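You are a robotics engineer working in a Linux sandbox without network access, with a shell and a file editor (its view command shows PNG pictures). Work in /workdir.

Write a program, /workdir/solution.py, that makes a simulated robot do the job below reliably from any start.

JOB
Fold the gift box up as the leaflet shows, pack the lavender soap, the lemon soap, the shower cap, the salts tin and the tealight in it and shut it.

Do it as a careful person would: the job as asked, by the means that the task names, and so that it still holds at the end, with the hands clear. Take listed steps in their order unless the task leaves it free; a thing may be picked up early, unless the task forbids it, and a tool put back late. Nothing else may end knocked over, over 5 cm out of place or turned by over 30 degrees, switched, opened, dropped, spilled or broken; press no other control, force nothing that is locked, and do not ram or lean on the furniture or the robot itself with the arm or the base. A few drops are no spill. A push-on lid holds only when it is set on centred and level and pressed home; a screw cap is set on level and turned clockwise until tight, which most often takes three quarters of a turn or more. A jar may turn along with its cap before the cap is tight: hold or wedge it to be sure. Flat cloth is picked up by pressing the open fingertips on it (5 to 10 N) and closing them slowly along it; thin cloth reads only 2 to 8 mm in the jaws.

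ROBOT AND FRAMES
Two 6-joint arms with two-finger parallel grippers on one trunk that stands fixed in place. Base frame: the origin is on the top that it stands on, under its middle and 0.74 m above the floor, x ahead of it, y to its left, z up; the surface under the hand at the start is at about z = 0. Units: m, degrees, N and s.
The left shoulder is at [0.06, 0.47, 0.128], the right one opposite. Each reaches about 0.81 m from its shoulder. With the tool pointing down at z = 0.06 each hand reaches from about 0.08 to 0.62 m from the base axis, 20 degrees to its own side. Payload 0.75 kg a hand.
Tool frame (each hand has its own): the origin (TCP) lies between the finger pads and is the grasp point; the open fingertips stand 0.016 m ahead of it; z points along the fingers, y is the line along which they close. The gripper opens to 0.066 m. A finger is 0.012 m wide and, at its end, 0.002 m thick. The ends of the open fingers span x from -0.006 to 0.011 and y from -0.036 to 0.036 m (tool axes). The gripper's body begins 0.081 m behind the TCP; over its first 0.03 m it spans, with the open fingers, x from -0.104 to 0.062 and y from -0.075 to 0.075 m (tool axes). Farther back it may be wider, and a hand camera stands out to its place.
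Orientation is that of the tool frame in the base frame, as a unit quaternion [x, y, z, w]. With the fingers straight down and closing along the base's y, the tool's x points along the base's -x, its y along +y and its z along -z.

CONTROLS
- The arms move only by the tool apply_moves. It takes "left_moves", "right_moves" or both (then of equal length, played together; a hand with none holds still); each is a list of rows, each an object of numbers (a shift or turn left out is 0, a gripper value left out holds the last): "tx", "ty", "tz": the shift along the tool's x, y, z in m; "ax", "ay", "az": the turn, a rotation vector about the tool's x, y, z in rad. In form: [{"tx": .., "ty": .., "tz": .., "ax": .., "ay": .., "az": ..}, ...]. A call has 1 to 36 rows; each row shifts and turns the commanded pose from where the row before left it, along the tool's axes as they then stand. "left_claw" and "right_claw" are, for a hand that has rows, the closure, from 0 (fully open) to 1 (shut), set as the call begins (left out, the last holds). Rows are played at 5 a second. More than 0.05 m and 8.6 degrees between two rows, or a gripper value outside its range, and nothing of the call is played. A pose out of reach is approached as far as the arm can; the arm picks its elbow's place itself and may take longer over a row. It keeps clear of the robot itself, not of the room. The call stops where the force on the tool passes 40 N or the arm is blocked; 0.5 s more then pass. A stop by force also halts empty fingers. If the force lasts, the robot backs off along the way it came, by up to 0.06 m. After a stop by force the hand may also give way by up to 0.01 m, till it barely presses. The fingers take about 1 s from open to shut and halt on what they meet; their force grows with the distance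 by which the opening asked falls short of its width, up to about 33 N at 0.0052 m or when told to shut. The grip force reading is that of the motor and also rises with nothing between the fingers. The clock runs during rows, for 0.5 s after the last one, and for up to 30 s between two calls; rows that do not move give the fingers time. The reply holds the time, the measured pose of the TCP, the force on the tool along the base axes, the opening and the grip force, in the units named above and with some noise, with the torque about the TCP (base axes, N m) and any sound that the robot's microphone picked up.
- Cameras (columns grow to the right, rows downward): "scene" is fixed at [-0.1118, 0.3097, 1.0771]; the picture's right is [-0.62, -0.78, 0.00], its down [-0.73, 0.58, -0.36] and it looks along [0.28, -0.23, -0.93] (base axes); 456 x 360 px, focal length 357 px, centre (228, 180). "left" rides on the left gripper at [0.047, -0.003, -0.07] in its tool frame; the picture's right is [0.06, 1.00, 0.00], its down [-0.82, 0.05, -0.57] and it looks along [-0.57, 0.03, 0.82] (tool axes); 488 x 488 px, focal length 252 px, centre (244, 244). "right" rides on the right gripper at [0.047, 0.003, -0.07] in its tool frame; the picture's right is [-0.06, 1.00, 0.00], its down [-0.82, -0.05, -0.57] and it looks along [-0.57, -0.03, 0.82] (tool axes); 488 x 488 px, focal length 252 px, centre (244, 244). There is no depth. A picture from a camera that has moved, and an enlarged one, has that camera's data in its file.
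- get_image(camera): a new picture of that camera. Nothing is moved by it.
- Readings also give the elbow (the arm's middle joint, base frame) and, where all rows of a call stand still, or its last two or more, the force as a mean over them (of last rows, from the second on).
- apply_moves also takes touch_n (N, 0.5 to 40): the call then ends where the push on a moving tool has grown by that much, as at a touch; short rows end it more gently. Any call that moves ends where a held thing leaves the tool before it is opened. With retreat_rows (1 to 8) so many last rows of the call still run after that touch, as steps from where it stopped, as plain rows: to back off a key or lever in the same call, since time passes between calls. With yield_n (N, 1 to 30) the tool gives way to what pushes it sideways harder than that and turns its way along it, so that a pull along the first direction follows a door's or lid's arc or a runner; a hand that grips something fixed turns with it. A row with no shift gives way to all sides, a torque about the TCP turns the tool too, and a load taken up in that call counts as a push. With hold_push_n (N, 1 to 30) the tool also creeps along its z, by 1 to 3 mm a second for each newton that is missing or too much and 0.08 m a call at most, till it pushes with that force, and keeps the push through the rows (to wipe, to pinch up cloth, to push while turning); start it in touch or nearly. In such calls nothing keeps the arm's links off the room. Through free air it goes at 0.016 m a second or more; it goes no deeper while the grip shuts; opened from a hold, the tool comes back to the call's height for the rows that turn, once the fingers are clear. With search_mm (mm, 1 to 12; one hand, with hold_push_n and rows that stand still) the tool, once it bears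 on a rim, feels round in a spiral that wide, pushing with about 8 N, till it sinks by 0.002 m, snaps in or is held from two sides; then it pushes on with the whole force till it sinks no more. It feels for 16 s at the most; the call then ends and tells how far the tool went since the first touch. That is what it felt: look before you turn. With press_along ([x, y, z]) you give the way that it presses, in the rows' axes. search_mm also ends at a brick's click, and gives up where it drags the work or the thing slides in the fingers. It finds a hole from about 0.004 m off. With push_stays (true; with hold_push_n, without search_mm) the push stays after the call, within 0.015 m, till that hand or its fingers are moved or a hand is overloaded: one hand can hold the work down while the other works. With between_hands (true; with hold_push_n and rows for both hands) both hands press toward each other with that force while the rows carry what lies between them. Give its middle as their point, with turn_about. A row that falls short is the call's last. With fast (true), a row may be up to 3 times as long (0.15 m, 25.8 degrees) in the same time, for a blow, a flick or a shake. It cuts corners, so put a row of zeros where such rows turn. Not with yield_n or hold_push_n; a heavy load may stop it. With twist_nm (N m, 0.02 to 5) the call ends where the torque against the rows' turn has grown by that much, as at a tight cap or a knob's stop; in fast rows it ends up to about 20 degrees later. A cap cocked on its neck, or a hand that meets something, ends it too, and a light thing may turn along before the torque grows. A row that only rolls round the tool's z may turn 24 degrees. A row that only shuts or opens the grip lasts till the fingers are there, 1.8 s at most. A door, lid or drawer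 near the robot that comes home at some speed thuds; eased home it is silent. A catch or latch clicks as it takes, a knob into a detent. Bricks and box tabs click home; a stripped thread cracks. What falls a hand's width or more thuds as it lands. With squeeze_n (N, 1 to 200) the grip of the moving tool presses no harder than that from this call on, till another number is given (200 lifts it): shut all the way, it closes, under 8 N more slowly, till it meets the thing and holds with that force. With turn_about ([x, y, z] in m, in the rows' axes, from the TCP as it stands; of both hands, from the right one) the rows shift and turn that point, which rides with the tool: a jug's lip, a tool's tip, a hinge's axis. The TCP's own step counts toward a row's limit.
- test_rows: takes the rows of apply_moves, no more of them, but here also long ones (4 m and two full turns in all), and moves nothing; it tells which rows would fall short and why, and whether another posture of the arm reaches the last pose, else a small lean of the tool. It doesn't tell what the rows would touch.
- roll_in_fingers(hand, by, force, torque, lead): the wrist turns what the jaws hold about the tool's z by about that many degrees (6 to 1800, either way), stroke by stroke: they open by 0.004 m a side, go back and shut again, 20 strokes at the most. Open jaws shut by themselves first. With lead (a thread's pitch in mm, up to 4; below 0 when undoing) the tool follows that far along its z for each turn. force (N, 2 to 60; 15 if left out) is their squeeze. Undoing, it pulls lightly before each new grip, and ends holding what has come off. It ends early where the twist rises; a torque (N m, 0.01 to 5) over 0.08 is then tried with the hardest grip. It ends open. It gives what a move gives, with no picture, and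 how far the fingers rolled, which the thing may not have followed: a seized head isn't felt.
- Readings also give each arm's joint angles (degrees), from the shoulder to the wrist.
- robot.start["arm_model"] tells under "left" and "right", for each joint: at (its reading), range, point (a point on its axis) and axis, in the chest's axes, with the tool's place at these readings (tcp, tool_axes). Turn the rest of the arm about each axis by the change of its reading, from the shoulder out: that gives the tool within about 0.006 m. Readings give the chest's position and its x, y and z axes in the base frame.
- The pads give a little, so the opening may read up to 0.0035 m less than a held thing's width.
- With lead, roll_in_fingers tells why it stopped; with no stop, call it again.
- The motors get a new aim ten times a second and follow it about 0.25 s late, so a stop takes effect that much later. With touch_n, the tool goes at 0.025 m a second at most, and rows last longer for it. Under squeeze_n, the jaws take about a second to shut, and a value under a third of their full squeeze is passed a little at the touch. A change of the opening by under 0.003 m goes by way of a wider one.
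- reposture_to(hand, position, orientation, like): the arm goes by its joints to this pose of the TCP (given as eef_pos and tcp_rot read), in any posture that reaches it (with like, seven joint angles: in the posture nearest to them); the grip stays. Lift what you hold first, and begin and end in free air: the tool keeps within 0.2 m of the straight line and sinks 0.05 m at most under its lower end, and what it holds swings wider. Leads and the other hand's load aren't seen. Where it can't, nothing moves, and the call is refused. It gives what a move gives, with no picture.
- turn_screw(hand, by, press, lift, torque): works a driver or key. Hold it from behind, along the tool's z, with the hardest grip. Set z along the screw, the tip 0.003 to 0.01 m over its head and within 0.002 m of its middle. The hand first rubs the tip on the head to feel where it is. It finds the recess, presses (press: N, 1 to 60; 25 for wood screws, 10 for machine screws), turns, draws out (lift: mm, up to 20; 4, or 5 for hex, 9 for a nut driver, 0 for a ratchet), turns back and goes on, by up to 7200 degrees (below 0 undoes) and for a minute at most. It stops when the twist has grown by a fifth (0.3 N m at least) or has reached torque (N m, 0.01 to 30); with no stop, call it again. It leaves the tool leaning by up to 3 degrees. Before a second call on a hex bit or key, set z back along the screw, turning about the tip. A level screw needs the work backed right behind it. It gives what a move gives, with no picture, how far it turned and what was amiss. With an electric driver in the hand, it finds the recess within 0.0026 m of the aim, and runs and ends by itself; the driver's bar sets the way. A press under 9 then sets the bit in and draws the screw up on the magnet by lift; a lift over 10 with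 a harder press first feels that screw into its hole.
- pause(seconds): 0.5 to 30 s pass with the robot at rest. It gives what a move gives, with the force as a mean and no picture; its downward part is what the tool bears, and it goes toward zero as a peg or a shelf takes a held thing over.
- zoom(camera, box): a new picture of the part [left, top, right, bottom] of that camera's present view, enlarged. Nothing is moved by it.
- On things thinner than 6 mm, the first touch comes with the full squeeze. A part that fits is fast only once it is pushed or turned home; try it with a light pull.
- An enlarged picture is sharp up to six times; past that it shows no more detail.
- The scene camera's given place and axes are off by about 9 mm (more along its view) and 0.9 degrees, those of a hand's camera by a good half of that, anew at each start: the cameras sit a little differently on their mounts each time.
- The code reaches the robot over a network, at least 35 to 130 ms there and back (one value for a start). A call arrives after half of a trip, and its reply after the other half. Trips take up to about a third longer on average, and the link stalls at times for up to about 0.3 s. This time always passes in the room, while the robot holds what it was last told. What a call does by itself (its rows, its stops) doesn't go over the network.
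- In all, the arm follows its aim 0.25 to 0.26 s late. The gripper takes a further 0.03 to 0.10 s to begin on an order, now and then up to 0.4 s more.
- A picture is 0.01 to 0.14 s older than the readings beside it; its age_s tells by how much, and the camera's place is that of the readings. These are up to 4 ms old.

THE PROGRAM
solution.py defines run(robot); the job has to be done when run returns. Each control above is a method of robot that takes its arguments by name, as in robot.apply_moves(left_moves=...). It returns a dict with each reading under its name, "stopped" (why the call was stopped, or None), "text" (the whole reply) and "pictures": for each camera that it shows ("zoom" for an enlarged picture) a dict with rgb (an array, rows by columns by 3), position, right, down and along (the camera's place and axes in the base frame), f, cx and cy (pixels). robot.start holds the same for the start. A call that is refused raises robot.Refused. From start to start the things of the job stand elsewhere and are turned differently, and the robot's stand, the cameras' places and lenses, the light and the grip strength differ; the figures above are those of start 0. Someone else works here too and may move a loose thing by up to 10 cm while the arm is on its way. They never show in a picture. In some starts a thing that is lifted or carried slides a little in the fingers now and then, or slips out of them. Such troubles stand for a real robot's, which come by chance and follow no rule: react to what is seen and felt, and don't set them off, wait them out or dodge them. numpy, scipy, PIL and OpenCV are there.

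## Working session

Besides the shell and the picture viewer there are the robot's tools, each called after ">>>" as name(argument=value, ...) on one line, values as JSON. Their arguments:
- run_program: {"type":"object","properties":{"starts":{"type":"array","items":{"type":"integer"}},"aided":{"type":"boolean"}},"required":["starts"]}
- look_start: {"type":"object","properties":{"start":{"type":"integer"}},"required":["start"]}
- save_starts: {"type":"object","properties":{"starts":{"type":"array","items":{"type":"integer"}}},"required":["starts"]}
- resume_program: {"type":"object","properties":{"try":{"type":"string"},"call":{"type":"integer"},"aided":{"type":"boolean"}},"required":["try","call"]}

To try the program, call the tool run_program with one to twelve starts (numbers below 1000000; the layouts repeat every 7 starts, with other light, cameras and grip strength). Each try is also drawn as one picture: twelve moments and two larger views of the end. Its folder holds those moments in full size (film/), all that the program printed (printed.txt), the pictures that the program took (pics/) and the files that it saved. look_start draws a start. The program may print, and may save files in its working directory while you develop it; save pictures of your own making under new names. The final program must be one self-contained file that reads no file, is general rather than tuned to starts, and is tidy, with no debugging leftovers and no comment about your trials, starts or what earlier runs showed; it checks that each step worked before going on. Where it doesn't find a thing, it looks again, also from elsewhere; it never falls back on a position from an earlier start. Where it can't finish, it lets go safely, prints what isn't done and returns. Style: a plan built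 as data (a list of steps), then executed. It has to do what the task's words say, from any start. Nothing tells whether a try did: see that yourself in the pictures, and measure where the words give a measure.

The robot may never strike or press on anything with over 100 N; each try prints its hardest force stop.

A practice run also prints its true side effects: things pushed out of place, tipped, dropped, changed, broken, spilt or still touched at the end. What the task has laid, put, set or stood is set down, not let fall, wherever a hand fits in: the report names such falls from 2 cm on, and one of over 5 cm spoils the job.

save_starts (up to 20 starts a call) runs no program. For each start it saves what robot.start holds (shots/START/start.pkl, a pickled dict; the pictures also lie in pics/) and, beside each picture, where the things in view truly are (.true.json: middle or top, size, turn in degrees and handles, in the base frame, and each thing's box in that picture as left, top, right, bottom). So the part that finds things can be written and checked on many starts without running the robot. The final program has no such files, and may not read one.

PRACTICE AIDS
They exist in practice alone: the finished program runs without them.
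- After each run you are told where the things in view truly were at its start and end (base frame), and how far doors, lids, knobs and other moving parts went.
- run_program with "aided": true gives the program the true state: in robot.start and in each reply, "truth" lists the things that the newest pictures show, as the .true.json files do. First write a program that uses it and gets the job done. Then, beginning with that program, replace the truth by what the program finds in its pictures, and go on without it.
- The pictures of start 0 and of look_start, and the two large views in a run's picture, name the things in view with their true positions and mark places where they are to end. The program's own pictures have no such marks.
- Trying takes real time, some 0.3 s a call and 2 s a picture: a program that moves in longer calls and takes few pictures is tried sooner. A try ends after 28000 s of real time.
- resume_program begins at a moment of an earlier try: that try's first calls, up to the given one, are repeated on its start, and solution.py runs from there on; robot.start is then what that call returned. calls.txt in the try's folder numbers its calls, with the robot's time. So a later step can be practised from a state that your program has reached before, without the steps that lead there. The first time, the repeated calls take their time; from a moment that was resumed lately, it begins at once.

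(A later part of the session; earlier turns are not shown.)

>>> run_program(starts=[54,55,56,57,58,59,60,61,62,63,65,68], aided=true)

```text
start 54: the program ran to its end; ended at 2425 s after 1128 calls; force stops 7, the hardest at 55 N; side effects: none; picture: runs/094_start54/film.png
truly, at the start (base frame, m): gift box middle [0.124, 0.208, 0.002], turned 151.0 degrees; lavender soap middle [0.123, -0.231, 0.01], turned -55.0 degrees; gift box inside top [0.123, 0.206, 0.003], turned 151.0 degrees; lemon soap middle [0.263, -0.229, 0.01], turned -5.0 degrees; shower cap middle [0.236, -0.352, 0.009], turned 2.0 degrees; salts tin middle [0.196, -0.109, 0.01], turned -120.0 degrees; tealight middle [0.018, -0.215, 0.009], turned -128.0 degrees; leaflet middle [0.462, 0.185, 0.133], turned -82.0 degrees; socket cup middle [0.32, -0.11, 0.018], turned -98.0 degrees; gift box left side middle [0.236, 0.146, 0.002], turned to 0.0 degrees (shut 90.0, open 0.0); gift box left back ear middle [0.179, 0.043, 0.002], turned to 0.0 degrees (shut 90.0, open 0.0); gift box left front ear middle [0.293, 0.249, 0.002], turned to -0.0 degrees (shut 90.0, open 0.0); gift box left lid wing middle [0.113, -0.055, 0.002], turned to 0.0 degrees (shut 90.0, open 0.0); gift box back wall middle [0.067, 0.104, 0.002], turned to -0.0 degrees (shut 90.0, open 0.0); gift box front wall middle [0.181, 0.311, 0.002], turned to -0.0 degrees (shut 90.0, open 0.0); gift box lid middle [0.012, 0.005, 0.002], turned to 0.0 degrees (shut 90.0, open 0.0)
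truly, at the end (base frame, m): gift box middle [0.158, -0.09, 0.002], turned 123.0 degrees; lavender soap middle [0.16, -0.16, 0.013], turned 48.0 degrees; gift box inside top [0.157, -0.091, 0.003], turned 123.0 degrees; lemon soap middle [0.106, -0.065, 0.013], turned 28.0 degrees; shower cap middle [0.225, -0.086, 0.012], turned -54.0 degrees; salts tin middle [0.184, -0.03, 0.013], turned -63.0 degrees; tealight middle [0.1, -0.127, 0.012], turned -131.0 degrees; gift box right lid wing middle [-0.068, -0.121, 0.086], turned to 86.3 degrees (shut 90.0, open 0.0); gift box lid middle [-0.021, -0.207, 0.066], turned to 12.6 degrees (shut 90.0, open 0.0); gift box lid flap middle [-0.081, -0.247, 0.135], turned to 60.8 degrees (shut 90.0, open 0.0); gift box right back ear middle [0.047, -0.077, 0.027], turned to 95.4 degrees (shut 90.0, open 0.0); gift box back wall middle [0.061, -0.154, 0.011], turned to 20.0 degrees (shut 90.0, open 0.0); gift box left lid wing middle [0.039, -0.284, 0.086], turned to 89.7 degrees (shut 90.0, open 0.0); gift box left back ear middle [0.127, -0.198, 0.029], turned to 96.1 degrees (shut 90.0, open 0.0); gift box right side middle [0.103, -0.006, 0.028], turned to 91.4 degrees (shut 90.0, open 0.0); gift box left side middle [0.214, -0.176, 0.028], turned to 88.6 degrees (shut 90.0, open 0.0)
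truly, parts that move: gift box left side turns from 90 (shut) to 0 (open) degrees: 0 at the start, 0 to 148.3 on the way, 88.6 at the end; gift box left back ear turns from 90 (shut) to 0 (open) degrees: 0 at the start, -34.4 to 164.1 on the way, 96.1 at the end; gift box left front ear turns from 90 (shut) to 0 (open) degrees: -0 at the start, -34.5 to 152.6 on the way, 89.6 at the end; gift box left lid wing turns from 90 (shut) to 0 (open) degrees: 0 at the start, 0 to 165.7 on the way, 89.7 at the end; gift box back wall turns from 90 (shut) to 0 (open) degrees: -0 at the start, -0.1 to 91.3 on the way, 20 at the end; gift box front wall turns from 90 (shut) to 0 (open) degrees: -0 at the start, -0 to 90.5 on the way, 89.6 at the end; gift box lid turns from 90 (shut) to 0 (open) degrees: 0 at the start, -2.4 to 75.9 on the way, 12.6 at the end; gift box inner wall turns from 90 (shut) to 0 (open) degrees: -0 at the start, -0 to 103.4 on the way, 101.7 at the end
pack the five items: stopped in row 15 (right hand): the held thing left the tool; the commanded pose is now the measured one
raise the back wall and shut the lid: stopped in row 3 (right hand): the force on the tool passed its limit at 55 N (the readings are from after the stop); the commanded pose is now the measured one
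raise the back wall and shut the lid: the box has moved
raise the back wall and shut the lid: stopped in row 21 (right hand): the force on the tool passed its limit at 43 N (the readings are from after the stop); the commanded pose is now the measured one
raise the back wall and shut the lid: the box has moved
raise the back wall and shut the lid: stopped in row 6 (right hand): the force on the tool passed its limit at 42 N (the readings are from after the stop); the commanded pose is now the measured one
raise the back wall and shut the lid: stopped in row 6 (right hand): the force on the tool passed its limit at 42 N (the readings are from after the stop); the commanded pose is now the measured one
raise the back wall and shut the lid: stopped in row 6 (right hand): the force on the tool passed its limit at 42 N (the readings are from after the stop); the commanded pose is now the measured one
raise the back wall and shut the lid: stopped in row 26 (right hand): the force on the tool passed its limit at 42 N (the readings are from after the stop); the commanded pose is now the measured one
raise the back wall and shut the lid: stopped in row 6 (right hand): the force on the tool passed its limit at 44 N (the readings are from after the stop); the commanded pose is now the measured one
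raise the back wall and shut the lid: the back wall has not come up
raise the back wall and shut the lid: the back wall has not come up
DEV CAP

start 55: the program ran to its end; ended at 1162 s after 533 calls; force stops 0; side effects: none; picture: runs/094_start55/film.png
truly, at the start (base frame, m): gift box middle [0.168, -0.202, 0.002], turned 2.0 degrees; lavender soap middle [0.17, 0.356, 0.01], turned 118.0 degrees; gift box inside top [0.168, -0.2, 0.003], turned 2.0 degrees; lemon soap middle [0.089, 0.291, 0.01], turned 177.0 degrees; shower cap middle [0.256, 0.416, 0.009], turned 179.0 degrees; salts tin middle [0.187, 0.232, 0.01], turned 62.0 degrees; tealight middle [0.293, 0.212, 0.009], turned 121.0 degrees; gift box right lid wing middle [0.278, 0.037, 0.002], turned to 0.0 degrees (shut 90.0, open 0.0); gift box right back ear middle [0.292, -0.08, 0.002], turned to 0.0 degrees (shut 90.0, open 0.0); gift box lid middle [0.161, 0.03, 0.002], turned to 0.0 degrees (shut 90.0, open 0.0); gift box back wall middle [0.165, -0.083, 0.002], turned to -0.0 degrees (shut 90.0, open 0.0); gift box lid flap middle [0.157, 0.138, 0.002], turned to 0.0 degrees (shut 90.0, open 0.0); gift box right side middle [0.296, -0.198, 0.002], turned to 0.0 degrees (shut 90.0, open 0.0); gift box left lid wing middle [0.043, 0.029, 0.002], turned to 0.0 degrees (shut 90.0, open 0.0); gift box left back ear middle [0.037, -0.088, 0.002], turned to 0.0 degrees (shut 90.0, open 0.0); gift box right front ear middle [0.3, -0.315, 0.002], turned to -0.0 degrees (shut 90.0, open 0.0)
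truly, at the end (base frame, m): gift box wall top middle [0.18, -0.157, 0.055], turned to 81.3 degrees (shut 90.0, open 0.0); gift box inner wall middle [0.18, -0.154, 0.029], turned to 97.8 degrees (shut 90.0, open 0.0)
truly, parts that move: gift box right lid wing turns from 90 (shut) to 0 (open) degrees: 0 at the start, 0 to 162.7 on the way, 90.4 at the end; gift box right back ear turns from 90 (shut) to 0 (open) degrees: 0 at the start, -59.7 to 165 on the way, 89.5 at the end; gift box lid turns from 90 (shut) to 0 (open) degrees: 0 at the start, -2.5 to 94.4 on the way, 94.4 at the end; gift box back wall turns from 90 (shut) to 0 (open) degrees: -0 at the start, -0.3 to 90.6 on the way, 87.8 at the end; gift box lid flap turns from 90 (shut) to 0 (open) degrees: 0 at the start, 0 to 130.5 on the way, 85.4 at the end; gift box right side turns from 90 (shut) to 0 (open) degrees: 0 at the start, 0 to 155.1 on the way, 89.9 at the end; gift box left lid wing turns from 90 (shut) to 0 (open) degrees: 0 at the start, 0 to 159 on the way, 93.7 at the end; gift box left back ear turns from 90 (shut) to 0 (open) degrees: 0 at the start, -50 to 163.1 on the way, 89.5 at the end
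The box is folded, packed and shut.

start 56: the program ran to its end; ended at 1426 s after 702 calls; force stops 0; side effects: none; picture: runs/094_start56/film.png
truly, at the start (base frame, m): gift box middle [0.054, 0.174, 0.002], turned 177.0 degrees; lavender soap middle [-0.007, -0.293, 0.01], turned -89.0 degrees; gift box inside top [0.054, 0.172, 0.003], turned 177.0 degrees; lemon soap middle [0.235, -0.161, 0.01], turned 27.0 degrees; shower cap middle [0.214, -0.365, 0.009], turned -2.0 degrees; salts tin middle [0.139, -0.264, 0.01], turned -96.0 degrees; tealight middle [0.06, -0.262, 0.009], turned -76.0 degrees; leaflet middle [0.428, 0.255, 0.133], turned -89.0 degrees; gift box left front ear middle [0.187, 0.285, 0.002], turned to -0.0 degrees (shut 90.0, open 0.0); socket cup middle [0.32, -0.11, 0.018], turned -98.0 degrees; gift box inner wall middle [0.062, 0.351, 0.002], turned to -0.0 degrees (shut 90.0, open 0.0); gift box wall top middle [0.061, 0.322, 0.002], turned to -0.0 degrees (shut 90.0, open 0.0); gift box left side middle [0.182, 0.168, 0.002], turned to 0.0 degrees (shut 90.0, open 0.0); gift box front wall middle [0.059, 0.292, 0.002], turned to -0.0 degrees (shut 90.0, open 0.0)
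truly, at the end (base frame, m): leaflet middle [0.428, 0.255, 0.133], turned -89.0 degrees; gift box wall top middle [0.163, 0.145, 0.055], turned to 81.8 degrees (shut 90.0, open 0.0); gift box front wall middle [0.163, 0.148, 0.028], turned to 89.5 degrees (shut 90.0, open 0.0); gift box inner wall middle [0.163, 0.141, 0.029], turned to 97.5 degrees (shut 90.0, open 0.0); gift box lid flap middle [0.163, 0.137, 0.027], turned to 85.7 degrees (shut 90.0, open 0.0)
truly, parts that move: gift box left front ear turns from 90 (shut) to 0 (open) degrees: -0 at the start, -37.2 to 152.1 on the way, 89.6 at the end; gift box inner wall turns from 90 (shut) to 0 (open) degrees: -0 at the start, -0 to 109.1 on the way, 97.5 at the end; gift box wall top turns from 90 (shut) to 0 (open) degrees: -0 at the start, -0 to 98.4 on the way, 81.8 at the end; gift box left side turns from 90 (shut) to 0 (open) degrees: 0 at the start, 0 to 148.9 on the way, 89.7 at the end; gift box front wall turns from 90 (shut) to 0 (open) degrees: -0 at the start, -0 to 90.5 on the way, 89.5 at the end; gift box left back ear turns from 90 (shut) to 0 (open) degrees: 0 at the start, -37.1 to 161.2 on the way, 90 at the end; gift box left lid wing turns from 90 (shut) to 0 (open) degrees: 0 at the start, 0 to 164.9 on the way, 90.2 at the end; gift box back wall turns from 90 (shut) to 0 (open) degrees: -0 at the start, -0.4 to 90.5 on the way, 87.7 at the end
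The box is folded, packed and shut.

start 57: the program ran to its end; ended at 1462 s after 680 calls; force stops 0; side effects: none; picture: runs/094_start57/film.png
truly, at the start (base frame, m): gift box middle [0.151, -0.222, 0.002], turned 4.0 degrees; lavender soap middle [0.271, 0.378, 0.01], turned 110.0 degrees; gift box inside top [0.15, -0.22, 0.003], turned 4.0 degrees; lemon soap middle [0.108, 0.326, 0.01], turned -141.0 degrees; shower cap middle [0.199, 0.511, 0.009], turned 153.0 degrees; salts tin middle [0.151, 0.215, 0.01], turned 77.0 degrees; tealight middle [0.241, 0.302, 0.009], turned 86.0 degrees; gift box right front ear middle [0.287, -0.33, 0.002], turned to -0.0 degrees (shut 90.0, open 0.0); gift box inner wall middle [0.163, -0.399, 0.002], turned to -0.0 degrees (shut 90.0, open 0.0); gift box wall top middle [0.161, -0.37, 0.002], turned to -0.0 degrees (shut 90.0, open 0.0); gift box front wall middle [0.159, -0.34, 0.002], turned to -0.0 degrees (shut 90.0, open 0.0); gift box right side middle [0.278, -0.213, 0.002], turned to 0.0 degrees (shut 90.0, open 0.0); gift box lid flap middle [0.126, 0.117, 0.002], turned to 0.0 degrees (shut 90.0, open 0.0); gift box left front ear middle [0.031, -0.348, 0.002], turned to -0.0 degrees (shut 90.0, open 0.0); gift box right lid wing middle [0.251, 0.02, 0.002], turned to 0.0 degrees (shut 90.0, open 0.0); gift box right back ear middle [0.27, -0.096, 0.002], turned to 0.0 degrees (shut 90.0, open 0.0)
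truly, at the end (base frame, m): gift box middle [0.218, -0.077, 0.002], turned -7.0 degrees; gift box wall top middle [0.208, -0.165, 0.055], turned to 81.5 degrees (shut 90.0, open 0.0); gift box front wall middle [0.207, -0.168, 0.028], turned to 89.5 degrees (shut 90.0, open 0.0); gift box lid flap middle [0.209, -0.157, 0.03], turned to 86.7 degrees (shut 90.0, open 0.0)
truly, parts that move: gift box right front ear turns from 90 (shut) to 0 (open) degrees: -0 at the start, -47.3 to 152.4 on the way, 89.6 at the end; gift box inner wall turns from 90 (shut) to 0 (open) degrees: -0 at the start, -0 to 109.4 on the way, 97.6 at the end; gift box wall top turns from 90 (shut) to 0 (open) degrees: -0 at the start, -0 to 98.1 on the way, 81.5 at the end; gift box front wall turns from 90 (shut) to 0 (open) degrees: -0 at the start, -0 to 90.5 on the way, 89.5 at the end; gift box right side turns from 90 (shut) to 0 (open) degrees: 0 at the start, 0 to 151.5 on the way, 89.6 at the end; gift box lid flap turns from 90 (shut) to 0 (open) degrees: 0 at the start, 0 to 123.3 on the way, 86.7 at the end; gift box left front ear turns from 90 (shut) to 0 (open) degrees: -0 at the start, -37.5 to 151.1 on the way, 89.6 at the end; gift box right lid wing turns from 90 (shut) to 0 (open) degrees: 0 at the start, 0 to 168.7 on the way, 99 at the end
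The box is folded, packed and shut.

start 58: the program ran to its end; ended at 1488 s after 726 calls; force stops 0; side effects: none; picture: runs/094_start58/film.png
truly, at the start (base frame, m): gift box middle [0.076, 0.246, 0.002], turned 147.0 degrees; lavender soap middle [0.069, -0.32, 0.01], turned -84.0 degrees; gift box inside top [0.075, 0.245, 0.003], turned 147.0 degrees; lemon soap middle [0.124, -0.169, 0.01], turned 20.0 degrees; shower cap middle [0.216, -0.44, 0.009], turned -2.0 degrees; salts tin middle [0.205, -0.09, 0.01], turned -101.0 degrees; tealight middle [0.041, -0.141, 0.009], turned -80.0 degrees; leaflet middle [0.457, 0.246, 0.133], turned -92.0 degrees; gift box inner wall middle [0.172, 0.396, 0.002], turned to -0.0 degrees (shut 90.0, open 0.0); gift box left front ear middle [0.247, 0.276, 0.002], turned to -0.0 degrees (shut 90.0, open 0.0); gift box front wall middle [0.14, 0.346, 0.002], turned to -0.0 degrees (shut 90.0, open 0.0); socket cup middle [0.32, -0.11, 0.018], turned -98.0 degrees; gift box left side middle [0.184, 0.177, 0.002], turned to 0.0 degrees (shut 90.0, open 0.0)
truly, at the end (base frame, m): leaflet middle [0.457, 0.246, 0.133], turned -92.0 degrees; gift box wall top middle [0.187, 0.143, 0.055], turned to 81.1 degrees (shut 90.0, open 0.0); gift box front wall middle [0.187, 0.146, 0.028], turned to 89.5 degrees (shut 90.0, open 0.0); gift box inner wall middle [0.187, 0.139, 0.03], turned to 98.1 degrees (shut 90.0, open 0.0); gift box lid flap middle [0.186, 0.135, 0.03], turned to 86.8 degrees (shut 90.0, open 0.0); socket cup middle [0.32, -0.11, 0.018], turned -98.0 degrees
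truly, parts that move: gift box inner wall turns from 90 (shut) to 0 (open) degrees: -0 at the start, -0 to 100 on the way, 98.1 at the end; gift box left front ear turns from 90 (shut) to 0 (open) degrees: -0 at the start, -36.5 to 153.7 on the way, 89.9 at the end; gift box front wall turns from 90 (shut) to 0 (open) degrees: -0 at the start, -0 to 90.7 on the way, 89.5 at the end; gift box left side turns from 90 (shut) to 0 (open) degrees: 0 at the start, 0 to 148.8 on the way, 89.4 at the end; gift box left back ear turns from 90 (shut) to 0 (open) degrees: 0 at the start, -36.4 to 159 on the way, 90 at the end; gift box wall top turns from 90 (shut) to 0 (open) degrees: -0 at the start, -0 to 97.7 on the way, 81.1 at the end; gift box back wall turns from 90 (shut) to 0 (open) degrees: -0 at the start, -0.2 to 90.5 on the way, 87.7 at the end; gift box right side turns from 90 (shut) to 0 (open) degrees: 0 at the start, 0 to 153 on the way, 91 at the end
stand the front wall up and roll it over: stopped in row 3 (left hand): the held thing left the tool; the commanded pose is now the measured one
stand the front wall up and roll it over: the box has moved
fold the lid's wings and flap up: no free way for the left hand
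fold the lid's wings and flap up: no free way for the left hand
The box is folded, packed and shut.

start 59: the program ran to its end; ended at 1216 s after 554 calls; force stops 0; side effects: none; picture: runs/094_start59/film.png
truly, at the start (base frame, m): gift box middle [0.202, -0.157, 0.002], turned -30.0 degrees; lavender soap middle [0.126, 0.351, 0.01], turned 108.0 degrees; gift box inside top [0.203, -0.155, 0.003], turned -30.0 degrees; lemon soap middle [0.159, 0.256, 0.01], turned -164.0 degrees; shower cap middle [0.273, 0.477, 0.009], turned 134.0 degrees; salts tin middle [0.063, 0.103, 0.01], turned 71.0 degrees; tealight middle [0.319, 0.234, 0.009], turned 76.0 degrees; gift box right front ear middle [0.254, -0.323, 0.002], turned to -0.0 degrees (shut 90.0, open 0.0); gift box right side middle [0.313, -0.221, 0.002], turned to 0.0 degrees (shut 90.0, open 0.0); gift box lid flap middle [0.373, 0.137, 0.002], turned to 0.0 degrees (shut 90.0, open 0.0); gift box inner wall middle [0.113, -0.31, 0.002], turned to -0.0 degrees (shut 90.0, open 0.0); gift box wall top middle [0.128, -0.285, 0.002], turned to -0.0 degrees (shut 90.0, open 0.0); gift box front wall middle [0.143, -0.259, 0.002], turned to -0.0 degrees (shut 90.0, open 0.0); gift box left lid wing middle [0.218, 0.105, 0.002], turned to 0.0 degrees (shut 90.0, open 0.0); gift box right back ear middle [0.372, -0.12, 0.002], turned to 0.0 degrees (shut 90.0, open 0.0); gift box lid middle [0.318, 0.043, 0.002], turned to 0.0 degrees (shut 90.0, open 0.0)
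truly, at the end (base frame, m): gift box wall top middle [0.218, -0.117, 0.055], turned to 81.3 degrees (shut 90.0, open 0.0); gift box front wall middle [0.218, -0.12, 0.028], turned to 89.5 degrees (shut 90.0, open 0.0); gift box lid flap middle [0.218, -0.109, 0.026], turned to 85.4 degrees (shut 90.0, open 0.0)
truly, parts that move: gift box right front ear turns from 90 (shut) to 0 (open) degrees: -0 at the start, -52.6 to 153.6 on the way, 89.6 at the end; gift box right side turns from 90 (shut) to 0 (open) degrees: 0 at the start, 0 to 153 on the way, 89.9 at the end; gift box lid flap turns from 90 (shut) to 0 (open) degrees: 0 at the start, 0 to 135.2 on the way, 85.4 at the end; gift box inner wall turns from 90 (shut) to 0 (open) degrees: -0 at the start, -0 to 109.4 on the way, 97.8 at the end; gift box wall top turns from 90 (shut) to 0 (open) degrees: -0 at the start, -0 to 97.5 on the way, 81.3 at the end; gift box front wall turns from 90 (shut) to 0 (open) degrees: -0 at the start, -0 to 90.5 on the way, 89.5 at the end; gift box left lid wing turns from 90 (shut) to 0 (open) degrees: 0 at the start, 0 to 159.7 on the way, 94.6 at the end; gift box right back ear turns from 90 (shut) to 0 (open) degrees: 0 at the start, -52.6 to 164.2 on the way, 89.5 at the end
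The box is folded, packed and shut.

start 60: the program ran to its end; ended at 1136 s after 533 calls; force stops 0; side effects: none; picture: runs/094_start60/film.png
truly, at the start (base frame, m): gift box middle [0.229, -0.203, 0.002], turned -8.0 degrees; lavender soap middle [0.191, 0.353, 0.01], turned 120.0 degrees; gift box inside top [0.229, -0.201, 0.003], turned -8.0 degrees; lemon soap middle [0.132, 0.243, 0.01], turned -162.0 degrees; shower cap middle [0.236, 0.468, 0.009], turned -178.0 degrees; salts tin middle [0.221, 0.24, 0.01], turned 62.0 degrees; tealight middle [0.394, 0.271, 0.009], turned 116.0 degrees; gift box right front ear middle [0.339, -0.337, 0.002], turned to -0.0 degrees (shut 90.0, open 0.0); gift box inner wall middle [0.204, -0.379, 0.002], turned to -0.0 degrees (shut 90.0, open 0.0); gift box wall top middle [0.208, -0.35, 0.002], turned to -0.0 degrees (shut 90.0, open 0.0); gift box front wall middle [0.212, -0.32, 0.002], turned to -0.0 degrees (shut 90.0, open 0.0); gift box right side middle [0.355, -0.221, 0.002], turned to 0.0 degrees (shut 90.0, open 0.0); gift box left front ear middle [0.085, -0.301, 0.002], turned to -0.0 degrees (shut 90.0, open 0.0); gift box right back ear middle [0.372, -0.105, 0.002], turned to 0.0 degrees (shut 90.0, open 0.0); gift box lid flap middle [0.277, 0.133, 0.002], turned to 0.0 degrees (shut 90.0, open 0.0)
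truly, at the end (base frame, m): gift box wall top middle [0.193, -0.155, 0.055], turned to 82.0 degrees (shut 90.0, open 0.0); gift box front wall middle [0.194, -0.159, 0.028], turned to 89.5 degrees (shut 90.0, open 0.0); gift box lid flap middle [0.193, -0.147, 0.027], turned to 85.9 degrees (shut 90.0, open 0.0)
truly, parts that move: gift box right front ear turns from 90 (shut) to 0 (open) degrees: -0 at the start, -45 to 152.5 on the way, 89.6 at the end; gift box inner wall turns from 90 (shut) to 0 (open) degrees: -0 at the start, -0 to 99.7 on the way, 97.1 at the end; gift box wall top turns from 90 (shut) to 0 (open) degrees: -0 at the start, -0 to 97.7 on the way, 82 at the end; gift box front wall turns from 90 (shut) to 0 (open) degrees: -0 at the start, -0 to 90.5 on the way, 89.5 at the end; gift box right side turns from 90 (shut) to 0 (open) degrees: 0 at the start, 0 to 150.9 on the way, 89.6 at the end; gift box left front ear turns from 90 (shut) to 0 (open) degrees: -0 at the start, -47.2 to 150.6 on the way, 86.5 at the end; gift box right back ear turns from 90 (shut) to 0 (open) degrees: 0 at the start, -44.9 to 164.2 on the way, 89.5 at the end; gift box lid flap turns from 90 (shut) to 0 (open) degrees: 0 at the start, 0 to 120.2 on the way, 85.9 at the end
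The box is folded, packed and shut.

start 61: the program ran to its end; ended at 1355 s after 665 calls; force stops 0; side effects: none; picture: runs/094_start61/film.png
truly, at the start (base frame, m): gift box middle [0.124, 0.208, 0.002], turned 151.0 degrees; lavender soap middle [0.123, -0.231, 0.01], turned -55.0 degrees; gift box inside top [0.123, 0.206, 0.003], turned 151.0 degrees; lemon soap middle [0.263, -0.229, 0.01], turned -5.0 degrees; shower cap middle [0.236, -0.352, 0.009], turned 2.0 degrees; salts tin middle [0.196, -0.109, 0.01], turned -120.0 degrees; tealight middle [0.018, -0.215, 0.009], turned -128.0 degrees; socket cup middle [0.32, -0.11, 0.018], turned -98.0 degrees; gift box left back ear middle [0.179, 0.043, 0.002], turned to 0.0 degrees (shut 90.0, open 0.0); gift box left side middle [0.236, 0.146, 0.002], turned to 0.0 degrees (shut 90.0, open 0.0); leaflet middle [0.462, 0.185, 0.133], turned -82.0 degrees; gift box left lid wing middle [0.113, -0.055, 0.002], turned to 0.0 degrees (shut 90.0, open 0.0); gift box left front ear middle [0.293, 0.249, 0.002], turned to -0.0 degrees (shut 90.0, open 0.0); gift box back wall middle [0.067, 0.104, 0.002], turned to -0.0 degrees (shut 90.0, open 0.0); gift box lid middle [0.012, 0.005, 0.002], turned to 0.0 degrees (shut 90.0, open 0.0); gift box front wall middle [0.181, 0.311, 0.002], turned to -0.0 degrees (shut 90.0, open 0.0)
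truly, at the end (base frame, m): leaflet middle [0.462, 0.185, 0.133], turned -82.0 degrees; socket cup middle [0.32, -0.11, 0.018], turned -98.0 degrees; gift box wall top middle [0.242, 0.086, 0.055], turned to 81.2 degrees (shut 90.0, open 0.0)
truly, parts that move: gift box left back ear turns from 90 (shut) to 0 (open) degrees: 0 at the start, -27.9 to 164.5 on the way, 89.8 at the end; gift box left side turns from 90 (shut) to 0 (open) degrees: 0 at the start, 0 to 146.7 on the way, 89.5 at the end; gift box left lid wing turns from 90 (shut) to 0 (open) degrees: 0 at the start, 0 to 163.2 on the way, 88.2 at the end; gift box left front ear turns from 90 (shut) to 0 (open) degrees: -0 at the start, -27.9 to 150.3 on the way, 89.6 at the end; gift box back wall turns from 90 (shut) to 0 (open) degrees: -0 at the start, -0.2 to 90.5 on the way, 87.7 at the end; gift box lid turns from 90 (shut) to 0 (open) degrees: 0 at the start, -4 to 93.7 on the way, 93.7 at the end; gift box front wall turns from 90 (shut) to 0 (open) degrees: -0 at the start, -0 to 90.5 on the way, 89.5 at the end; gift box inner wall turns from 90 (shut) to 0 (open) degrees: -0 at the start, -0 to 100.1 on the way, 97.9 at the end
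pack the five items: stopped in row 8 (right hand): the held thing left the tool; the commanded pose is now the measured one
The box is folded, packed and shut.

start 62: the program ran to its end; ended at 1151 s after 544 calls; force stops 0; side effects: none; picture: runs/094_start62/film.png
truly, at the start (base frame, m): gift box middle [0.168, -0.202, 0.002], turned 2.0 degrees; lavender soap middle [0.171, 0.356, 0.01], turned 118.0 degrees; gift box inside top [0.168, -0.2, 0.003], turned 2.0 degrees; lemon soap middle [0.089, 0.291, 0.01], turned 177.0 degrees; shower cap middle [0.256, 0.416, 0.009], turned 179.0 degrees; salts tin middle [0.187, 0.232, 0.01], turned 62.0 degrees; tealight middle [0.293, 0.212, 0.009], turned 121.0 degrees; gift box right front ear middle [0.3, -0.315, 0.002], turned to -0.0 degrees (shut 90.0, open 0.0); gift box inner wall middle [0.174, -0.379, 0.002], turned to -0.0 degrees (shut 90.0, open 0.0); gift box wall top middle [0.173, -0.35, 0.002], turned to -0.0 degrees (shut 90.0, open 0.0); gift box front wall middle [0.172, -0.32, 0.002], turned to -0.0 degrees (shut 90.0, open 0.0); gift box right side middle [0.296, -0.198, 0.002], turned to 0.0 degrees (shut 90.0, open 0.0); gift box lid flap middle [0.157, 0.138, 0.002], turned to 0.0 degrees (shut 90.0, open 0.0); gift box left front ear middle [0.044, -0.323, 0.002], turned to -0.0 degrees (shut 90.0, open 0.0)
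truly, at the end (base frame, m): gift box wall top middle [0.187, -0.149, 0.055], turned to 81.7 degrees (shut 90.0, open 0.0); gift box front wall middle [0.187, -0.153, 0.028], turned to 89.5 degrees (shut 90.0, open 0.0); gift box inner wall middle [0.187, -0.146, 0.029], turned to 97.5 degrees (shut 90.0, open 0.0)
truly, parts that move: gift box right front ear turns from 90 (shut) to 0 (open) degrees: -0 at the start, -68.2 to 153.5 on the way, 89.6 at the end; gift box inner wall turns from 90 (shut) to 0 (open) degrees: -0 at the start, -0 to 109.4 on the way, 97.5 at the end; gift box wall top turns from 90 (shut) to 0 (open) degrees: -0 at the start, -0 to 98.2 on the way, 81.7 at the end; gift box front wall turns from 90 (shut) to 0 (open) degrees: -0 at the start, -0 to 90.5 on the way, 89.5 at the end; gift box right side turns from 90 (shut) to 0 (open) degrees: 0 at the start, 0 to 157.7 on the way, 89.8 at the end; gift box lid flap turns from 90 (shut) to 0 (open) degrees: 0 at the start, 0 to 121.8 on the way, 86 at the end; gift box left front ear turns from 90 (shut) to 0 (open) degrees: -0 at the start, -62.2 to 152.1 on the way, 89.6 at the end; gift box right lid wing turns from 90 (shut) to 0 (open) degrees: 0 at the start, 0 to 163 on the way, 88.8 at the end
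The box is folded, packed and shut.

start 63: the program ran to its end; ended at 1168 s after 572 calls; force stops 0; side effects: none; picture: runs/094_start63/film.png
truly, at the start (base frame, m): gift box middle [0.054, 0.174, 0.002], turned 177.0 degrees; lavender soap middle [-0.007, -0.293, 0.01], turned -89.0 degrees; gift box inside top [0.054, 0.172, 0.003], turned 177.0 degrees; lemon soap middle [0.235, -0.161, 0.01], turned 27.0 degrees; shower cap middle [0.214, -0.365, 0.009], turned -2.0 degrees; salts tin middle [0.139, -0.264, 0.01], turned -96.0 degrees; tealight middle [0.06, -0.262, 0.009], turned -76.0 degrees; leaflet middle [0.428, 0.255, 0.133], turned -89.0 degrees; gift box left front ear middle [0.187, 0.285, 0.002], turned to -0.0 degrees (shut 90.0, open 0.0); socket cup middle [0.32, -0.11, 0.018], turned -98.0 degrees; gift box inner wall middle [0.062, 0.351, 0.002], turned to -0.0 degrees (shut 90.0, open 0.0); gift box wall top middle [0.061, 0.322, 0.002], turned to -0.0 degrees (shut 90.0, open 0.0); gift box left side middle [0.182, 0.168, 0.002], turned to 0.0 degrees (shut 90.0, open 0.0); gift box front wall middle [0.059, 0.292, 0.002], turned to -0.0 degrees (shut 90.0, open 0.0)
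truly, at the end (base frame, m): leaflet middle [0.428, 0.255, 0.133], turned -89.0 degrees; gift box wall top middle [0.168, 0.142, 0.055], turned to 81.4 degrees (shut 90.0, open 0.0); gift box front wall middle [0.169, 0.145, 0.028], turned to 89.5 degrees (shut 90.0, open 0.0); gift box inner wall middle [0.168, 0.138, 0.029], turned to 97.8 degrees (shut 90.0, open 0.0)
truly, parts that move: gift box left front ear turns from 90 (shut) to 0 (open) degrees: -0 at the start, -39.2 to 153.3 on the way, 89.6 at the end; gift box inner wall turns from 90 (shut) to 0 (open) degrees: -0 at the start, -0 to 100.4 on the way, 97.8 at the end; gift box wall top turns from 90 (shut) to 0 (open) degrees: -0 at the start, -0 to 98.4 on the way, 81.4 at the end; gift box left side turns from 90 (shut) to 0 (open) degrees: 0 at the start, 0 to 149.4 on the way, 89.7 at the end; gift box front wall turns from 90 (shut) to 0 (open) degrees: -0 at the start, -0 to 90.5 on the way, 89.5 at the end; gift box left back ear turns from 90 (shut) to 0 (open) degrees: 0 at the start, -39.1 to 162.6 on the way, 89.5 at the end; gift box left lid wing turns from 90 (shut) to 0 (open) degrees: 0 at the start, 0 to 160 on the way, 89.6 at the end; gift box back wall turns from 90 (shut) to 0 (open) degrees: -0 at the start, -0.1 to 90.5 on the way, 87.7 at the end
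pack the five items: stopped in row 7 (right hand): the held thing left the tool; the commanded pose is now the measured one
The box is folded, packed and shut.

start 65: the program ran to its end; ended at 1330 s after 637 calls; force stops 0; side effects: none; picture: runs/094_start65/film.png
truly, at the start (base frame, m): gift box middle [0.076, 0.246, 0.002], turned 147.0 degrees; lavender soap middle [0.069, -0.32, 0.01], turned -84.0 degrees; gift box inside top [0.075, 0.245, 0.003], turned 147.0 degrees; lemon soap middle [0.124, -0.169, 0.01], turned 20.0 degrees; shower cap middle [0.216, -0.44, 0.009], turned -2.0 degrees; salts tin middle [0.205, -0.09, 0.01], turned -101.0 degrees; tealight middle [0.041, -0.141, 0.009], turned -80.0 degrees; leaflet middle [0.457, 0.246, 0.133], turned -92.0 degrees; gift box inner wall middle [0.172, 0.396, 0.002], turned to -0.0 degrees (shut 90.0, open 0.0); gift box left front ear middle [0.247, 0.276, 0.002], turned to -0.0 degrees (shut 90.0, open 0.0); gift box wall top middle [0.156, 0.371, 0.002], turned to -0.0 degrees (shut 90.0, open 0.0); gift box front wall middle [0.14, 0.346, 0.002], turned to -0.0 degrees (shut 90.0, open 0.0); gift box left side middle [0.184, 0.177, 0.002], turned to 0.0 degrees (shut 90.0, open 0.0); socket cup middle [0.32, -0.11, 0.018], turned -98.0 degrees
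truly, at the end (base frame, m): leaflet middle [0.457, 0.246, 0.133], turned -92.0 degrees; gift box wall top middle [0.216, 0.164, 0.055], turned to 80.6 degrees (shut 90.0, open 0.0); gift box front wall middle [0.216, 0.167, 0.028], turned to 89.5 degrees (shut 90.0, open 0.0); gift box inner wall middle [0.215, 0.16, 0.03], turned to 98.5 degrees (shut 90.0, open 0.0); gift box lid flap middle [0.215, 0.156, 0.029], turned to 86.5 degrees (shut 90.0, open 0.0)
truly, parts that move: gift box inner wall turns from 90 (shut) to 0 (open) degrees: -0 at the start, -0 to 100.4 on the way, 98.5 at the end; gift box left front ear turns from 90 (shut) to 0 (open) degrees: -0 at the start, -33.8 to 153.5 on the way, 89.6 at the end; gift box wall top turns from 90 (shut) to 0 (open) degrees: -0 at the start, -0 to 97.7 on the way, 80.6 at the end; gift box front wall turns from 90 (shut) to 0 (open) degrees: -0 at the start, -0 to 90.5 on the way, 89.5 at the end; gift box left side turns from 90 (shut) to 0 (open) degrees: 0 at the start, 0 to 148.4 on the way, 89.4 at the end; gift box left back ear turns from 90 (shut) to 0 (open) degrees: 0 at the start, -33.8 to 164.7 on the way, 89.5 at the end; gift box back wall turns from 90 (shut) to 0 (open) degrees: -0 at the start, -0.2 to 90.5 on the way, 87.7 at the end; gift box right side turns from 90 (shut) to 0 (open) degrees: 0 at the start, 0 to 151.6 on the way, 89.9 at the end
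The box is folded, packed and shut.

start 68: the program ran to its end; ended at 1403 s after 684 calls; force stops 0; side effects: none; picture: runs/094_start68/film.png
truly, at the start (base frame, m): gift box middle [0.124, 0.208, 0.002], turned 151.0 degrees; lavender soap middle [0.123, -0.231, 0.01], turned -55.0 degrees; gift box inside top [0.123, 0.206, 0.003], turned 151.0 degrees; lemon soap middle [0.263, -0.229, 0.01], turned -5.0 degrees; shower cap middle [0.236, -0.352, 0.009], turned 2.0 degrees; salts tin middle [0.196, -0.109, 0.01], turned -120.0 degrees; tealight middle [0.018, -0.215, 0.009], turned -128.0 degrees; socket cup middle [0.32, -0.11, 0.018], turned -98.0 degrees; gift box left back ear middle [0.179, 0.043, 0.002], turned to 0.0 degrees (shut 90.0, open 0.0); gift box left side middle [0.236, 0.146, 0.002], turned to 0.0 degrees (shut 90.0, open 0.0); gift box left lid wing middle [0.113, -0.055, 0.002], turned to 0.0 degrees (shut 90.0, open 0.0); leaflet middle [0.462, 0.185, 0.133], turned -82.0 degrees; gift box back wall middle [0.067, 0.104, 0.002], turned to -0.0 degrees (shut 90.0, open 0.0); gift box left front ear middle [0.293, 0.249, 0.002], turned to -0.0 degrees (shut 90.0, open 0.0); gift box lid middle [0.012, 0.005, 0.002], turned to 0.0 degrees (shut 90.0, open 0.0); gift box front wall middle [0.181, 0.311, 0.002], turned to -0.0 degrees (shut 90.0, open 0.0)
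truly, at the end (base frame, m): leaflet middle [0.462, 0.185, 0.133], turned -82.0 degrees; gift box wall top middle [0.24, 0.112, 0.055], turned to 80.9 degrees (shut 90.0, open 0.0); gift box front wall middle [0.241, 0.115, 0.028], turned to 89.5 degrees (shut 90.0, open 0.0); socket cup middle [0.32, -0.11, 0.018], turned -98.0 degrees; gift box inner wall middle [0.238, 0.109, 0.03], turned to 98.3 degrees (shut 90.0, open 0.0); gift box lid flap middle [0.236, 0.105, 0.034], turned to 87.8 degrees (shut 90.0, open 0.0)
truly, parts that move: gift box left back ear turns from 90 (shut) to 0 (open) degrees: 0 at the start, -31.3 to 164.2 on the way, 90 at the end; gift box left side turns from 90 (shut) to 0 (open) degrees: 0 at the start, 0 to 147.8 on the way, 89.4 at the end; gift box left lid wing turns from 90 (shut) to 0 (open) degrees: 0 at the start, 0 to 163.5 on the way, 89.6 at the end; gift box back wall turns from 90 (shut) to 0 (open) degrees: -0 at the start, -0.2 to 90.8 on the way, 87.6 at the end; gift box left front ear turns from 90 (shut) to 0 (open) degrees: -0 at the start, -31.3 to 152.6 on the way, 89.6 at the end; gift box lid turns from 90 (shut) to 0 (open) degrees: 0 at the start, -2.6 to 91.9 on the way, 91.9 at the end; gift box front wall turns from 90 (shut) to 0 (open) degrees: -0 at the start, -0 to 90.5 on the way, 89.5 at the end; gift box inner wall turns from 90 (shut) to 0 (open) degrees: -0 at the start, -0 to 100.7 on the way, 98.3 at the end
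The box is folded, packed and shut.
```

```bash
cd /workdir; ls runs | tail -15; grep -n -E "STEP|!!!|RESULT|PART" runs/094_start54/log.txt | tail -60
```

```text
092_start38
092_start51
093_start47
094_start54
094_start55
094_start56
094_start57
094_start58
094_start59
094_start60
094_start61
094_start62
094_start63
094_start65
094_start68
260:STEP stand the front wall up and roll it over 236
336:PART front stand_front 293 t610 real950 left box 175 25 165 e(1 0 -0.1)
372:RESULT front 51.2~1.4 51.0 top=46(47.7) inner=5(4.2) OK
377:PART front roll_front 328 t669 real1065 left box 175 22 165 e(1 -2 -0.4)
397:RESULT front 91.7~0.8 89.6 top=81(80.0) inner=99(99.1) OK
398:STEP fold the lid's wings and flap up 345
404:PART wing+ fold_flap 350 t712 real1145 right box 177 22 164 e(5 -2 -0.8)
434:RESULT wing+ 93.1~0.4 94.2 OK
441:PART wing- fold_flap 384 t796 real1262 right box 176 25 164 e(4 -2 -1.1)
473:RESULT wing- 100.8~0.5 98.8 OK
502:PART flap fold_flap 433 t892 real1430 right box 212 46 153 e(4 -4 -1.0)
533:RESULT flap 65.5~0.7 63.5 OK
534:STEP pack the five items 460
536:PART lavender soap pack 461 t939 real1518  box 210 51 153 e(1 0 -0.7)
552:!!! pack the five items: stopped in row 15 (right hand): the held thing left the tool; the commanded pose is now the measured one
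554:PART lemon soap pack 477 t969 real1565  box 213 49 152 e(5 -2 -1.6)
570:PART shower cap pack 491 t995 real1608  box 212 51 153 e(4 0 -0.8)
586:PART salts tin pack 506 t1028 real1662  box 214 49 153 e(6 -2 -1.1)
686:PART lavender soap pack 583 t1169 real1912  box 137 88 137 e(12 -2 -3.9)
719:PART tealight pack 608 t1222 real2002  box 132 123 139 e(1 0 0.6)
744:STEP see that wings and flap still stand 627
752:STEP raise the back wall and shut the lid 632
812:PART back crease_back 673 t1379 real2294 right box 194 13 145 e(4 0 -0.6)
824:RESULT back 20.2~3.2 20.7 lid=-0(-1.0) OK
830:PART lid raise_lid 689 t1412 real2354 right box 191 14 145 e(1 0 -0.6)
852:RESULT lid 23.4~1.4 20.7 back=42(44.2) OK
857:PART lid tuck_lid 713 t1469 real2438 right box 199 11 144 e(4 -1 0.4)
873:!!! raise the back wall and shut the lid: stopped in row 3 (right hand): the force on the tool passed its limit at 55 N (the readings are from after the stop); the commanded pose is now the measured one
880:RESULT lid -4.2~1.4 30.5 back=104(67.9) back=104(67.9) NOT DONE
898:!!! raise the back wall and shut the lid: the box has moved
919:PART lid raise_lid 772 t1599 real2630 right box 207 13 145 e(2 -3 -0.5)
926:!!! raise the back wall and shut the lid: stopped in row 21 (right hand): the force on the tool passed its limit at 43 N (the readings are from after the stop); the commanded pose is now the measured one
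933:RESULT lid 40.1~1.2 36.0 back=14(16.0) NOT DONE
951:!!! raise the back wall and shut the lid: the box has moved
957:PART lid raise_lid 808 t1659 real2729 right box 199 -16 139 e(3 -1 -0.6)
970:!!! raise the back wall and shut the lid: stopped in row 6 (right hand): the force on the tool passed its limit at 42 N (the readings are from after the stop); the commanded pose is now the measured one
976:RESULT lid 8.5~2.1 39.3 back=83(8.0) NOT DONE
1002:PART back crease_back 851 t1769 real2913 right box 150 -73 134 e(2 2 -0.1)
1019:RESULT back 11.7~1.1 11.8 lid=28(27.9) OK
1034:PART lid raise_lid 882 t1832 real3002 right box 172 -48 135 e(3 1 -0.5)
1047:!!! raise the back wall and shut the lid: stopped in row 6 (right hand): the force on the tool passed its limit at 42 N (the readings are from after the stop); the commanded pose is now the measured one
1053:RESULT lid 32.2~2.5 35.4 back=31(16.1) NOT DONE
1058:PART lid raise_lid 905 t1894 real3085 right box 188 -35 135 e(2 -3 -0.1)
1071:!!! raise the back wall and shut the lid: stopped in row 6 (right hand): the force on the tool passed its limit at 42 N (the readings are from after the stop); the commanded pose is now the measured one
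1085:RESULT lid 40.0~1.6 38.1 back=30(29.5) NOT DONE
1110:PART lid raise_lid 961 t2028 real3322 right box 170 -60 127 e(-9 -12 0.3)
1117:!!! raise the back wall and shut the lid: stopped in row 26 (right hand): the force on the tool passed its limit at 42 N (the readings are from after the stop); the commanded pose is now the measured one
1124:RESULT lid 36.5~1.2 35.6 back=10(11.0) NOT DONE
1139:PART lid raise_lid 991 t2097 real3429 right box 178 -51 130 e(2 -2 0.2)
1152:!!! raise the back wall and shut the lid: stopped in row 6 (right hand): the force on the tool passed its limit at 44 N (the readings are from after the stop); the commanded pose is now the measured one
1165:RESULT lid 34.1~0.9 36.7 back=27(23.3) NOT DONE
1190:PART lid raise_lid 1042 t2215 real3607 right box 152 -76 131 e(2 -1 -0.2)
1201:!!! raise the back wall and shut the lid: the back wall has not come up
1207:RESULT lid 36.2~1.8 37.5 back=26(20.9) NOT DONE
1223:PART lid raise_lid 1077 t2306 real3724 right box 161 -76 127 e(-5 -10 -0.4)
1234:!!! raise the back wall and shut the lid: the back wall has not come up
1240:RESULT lid 40.5~1.7 37.2 back=21(55.8) NOT DONE
1255:PART back crease_back 1110 t2376 real3829 right box 169 -82 124 e(4 -1 -0.3)
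1272:RESULT back 17.6~1.0 20.0 lid=15(12.6) OK
1273:!!! DEV CAP
```

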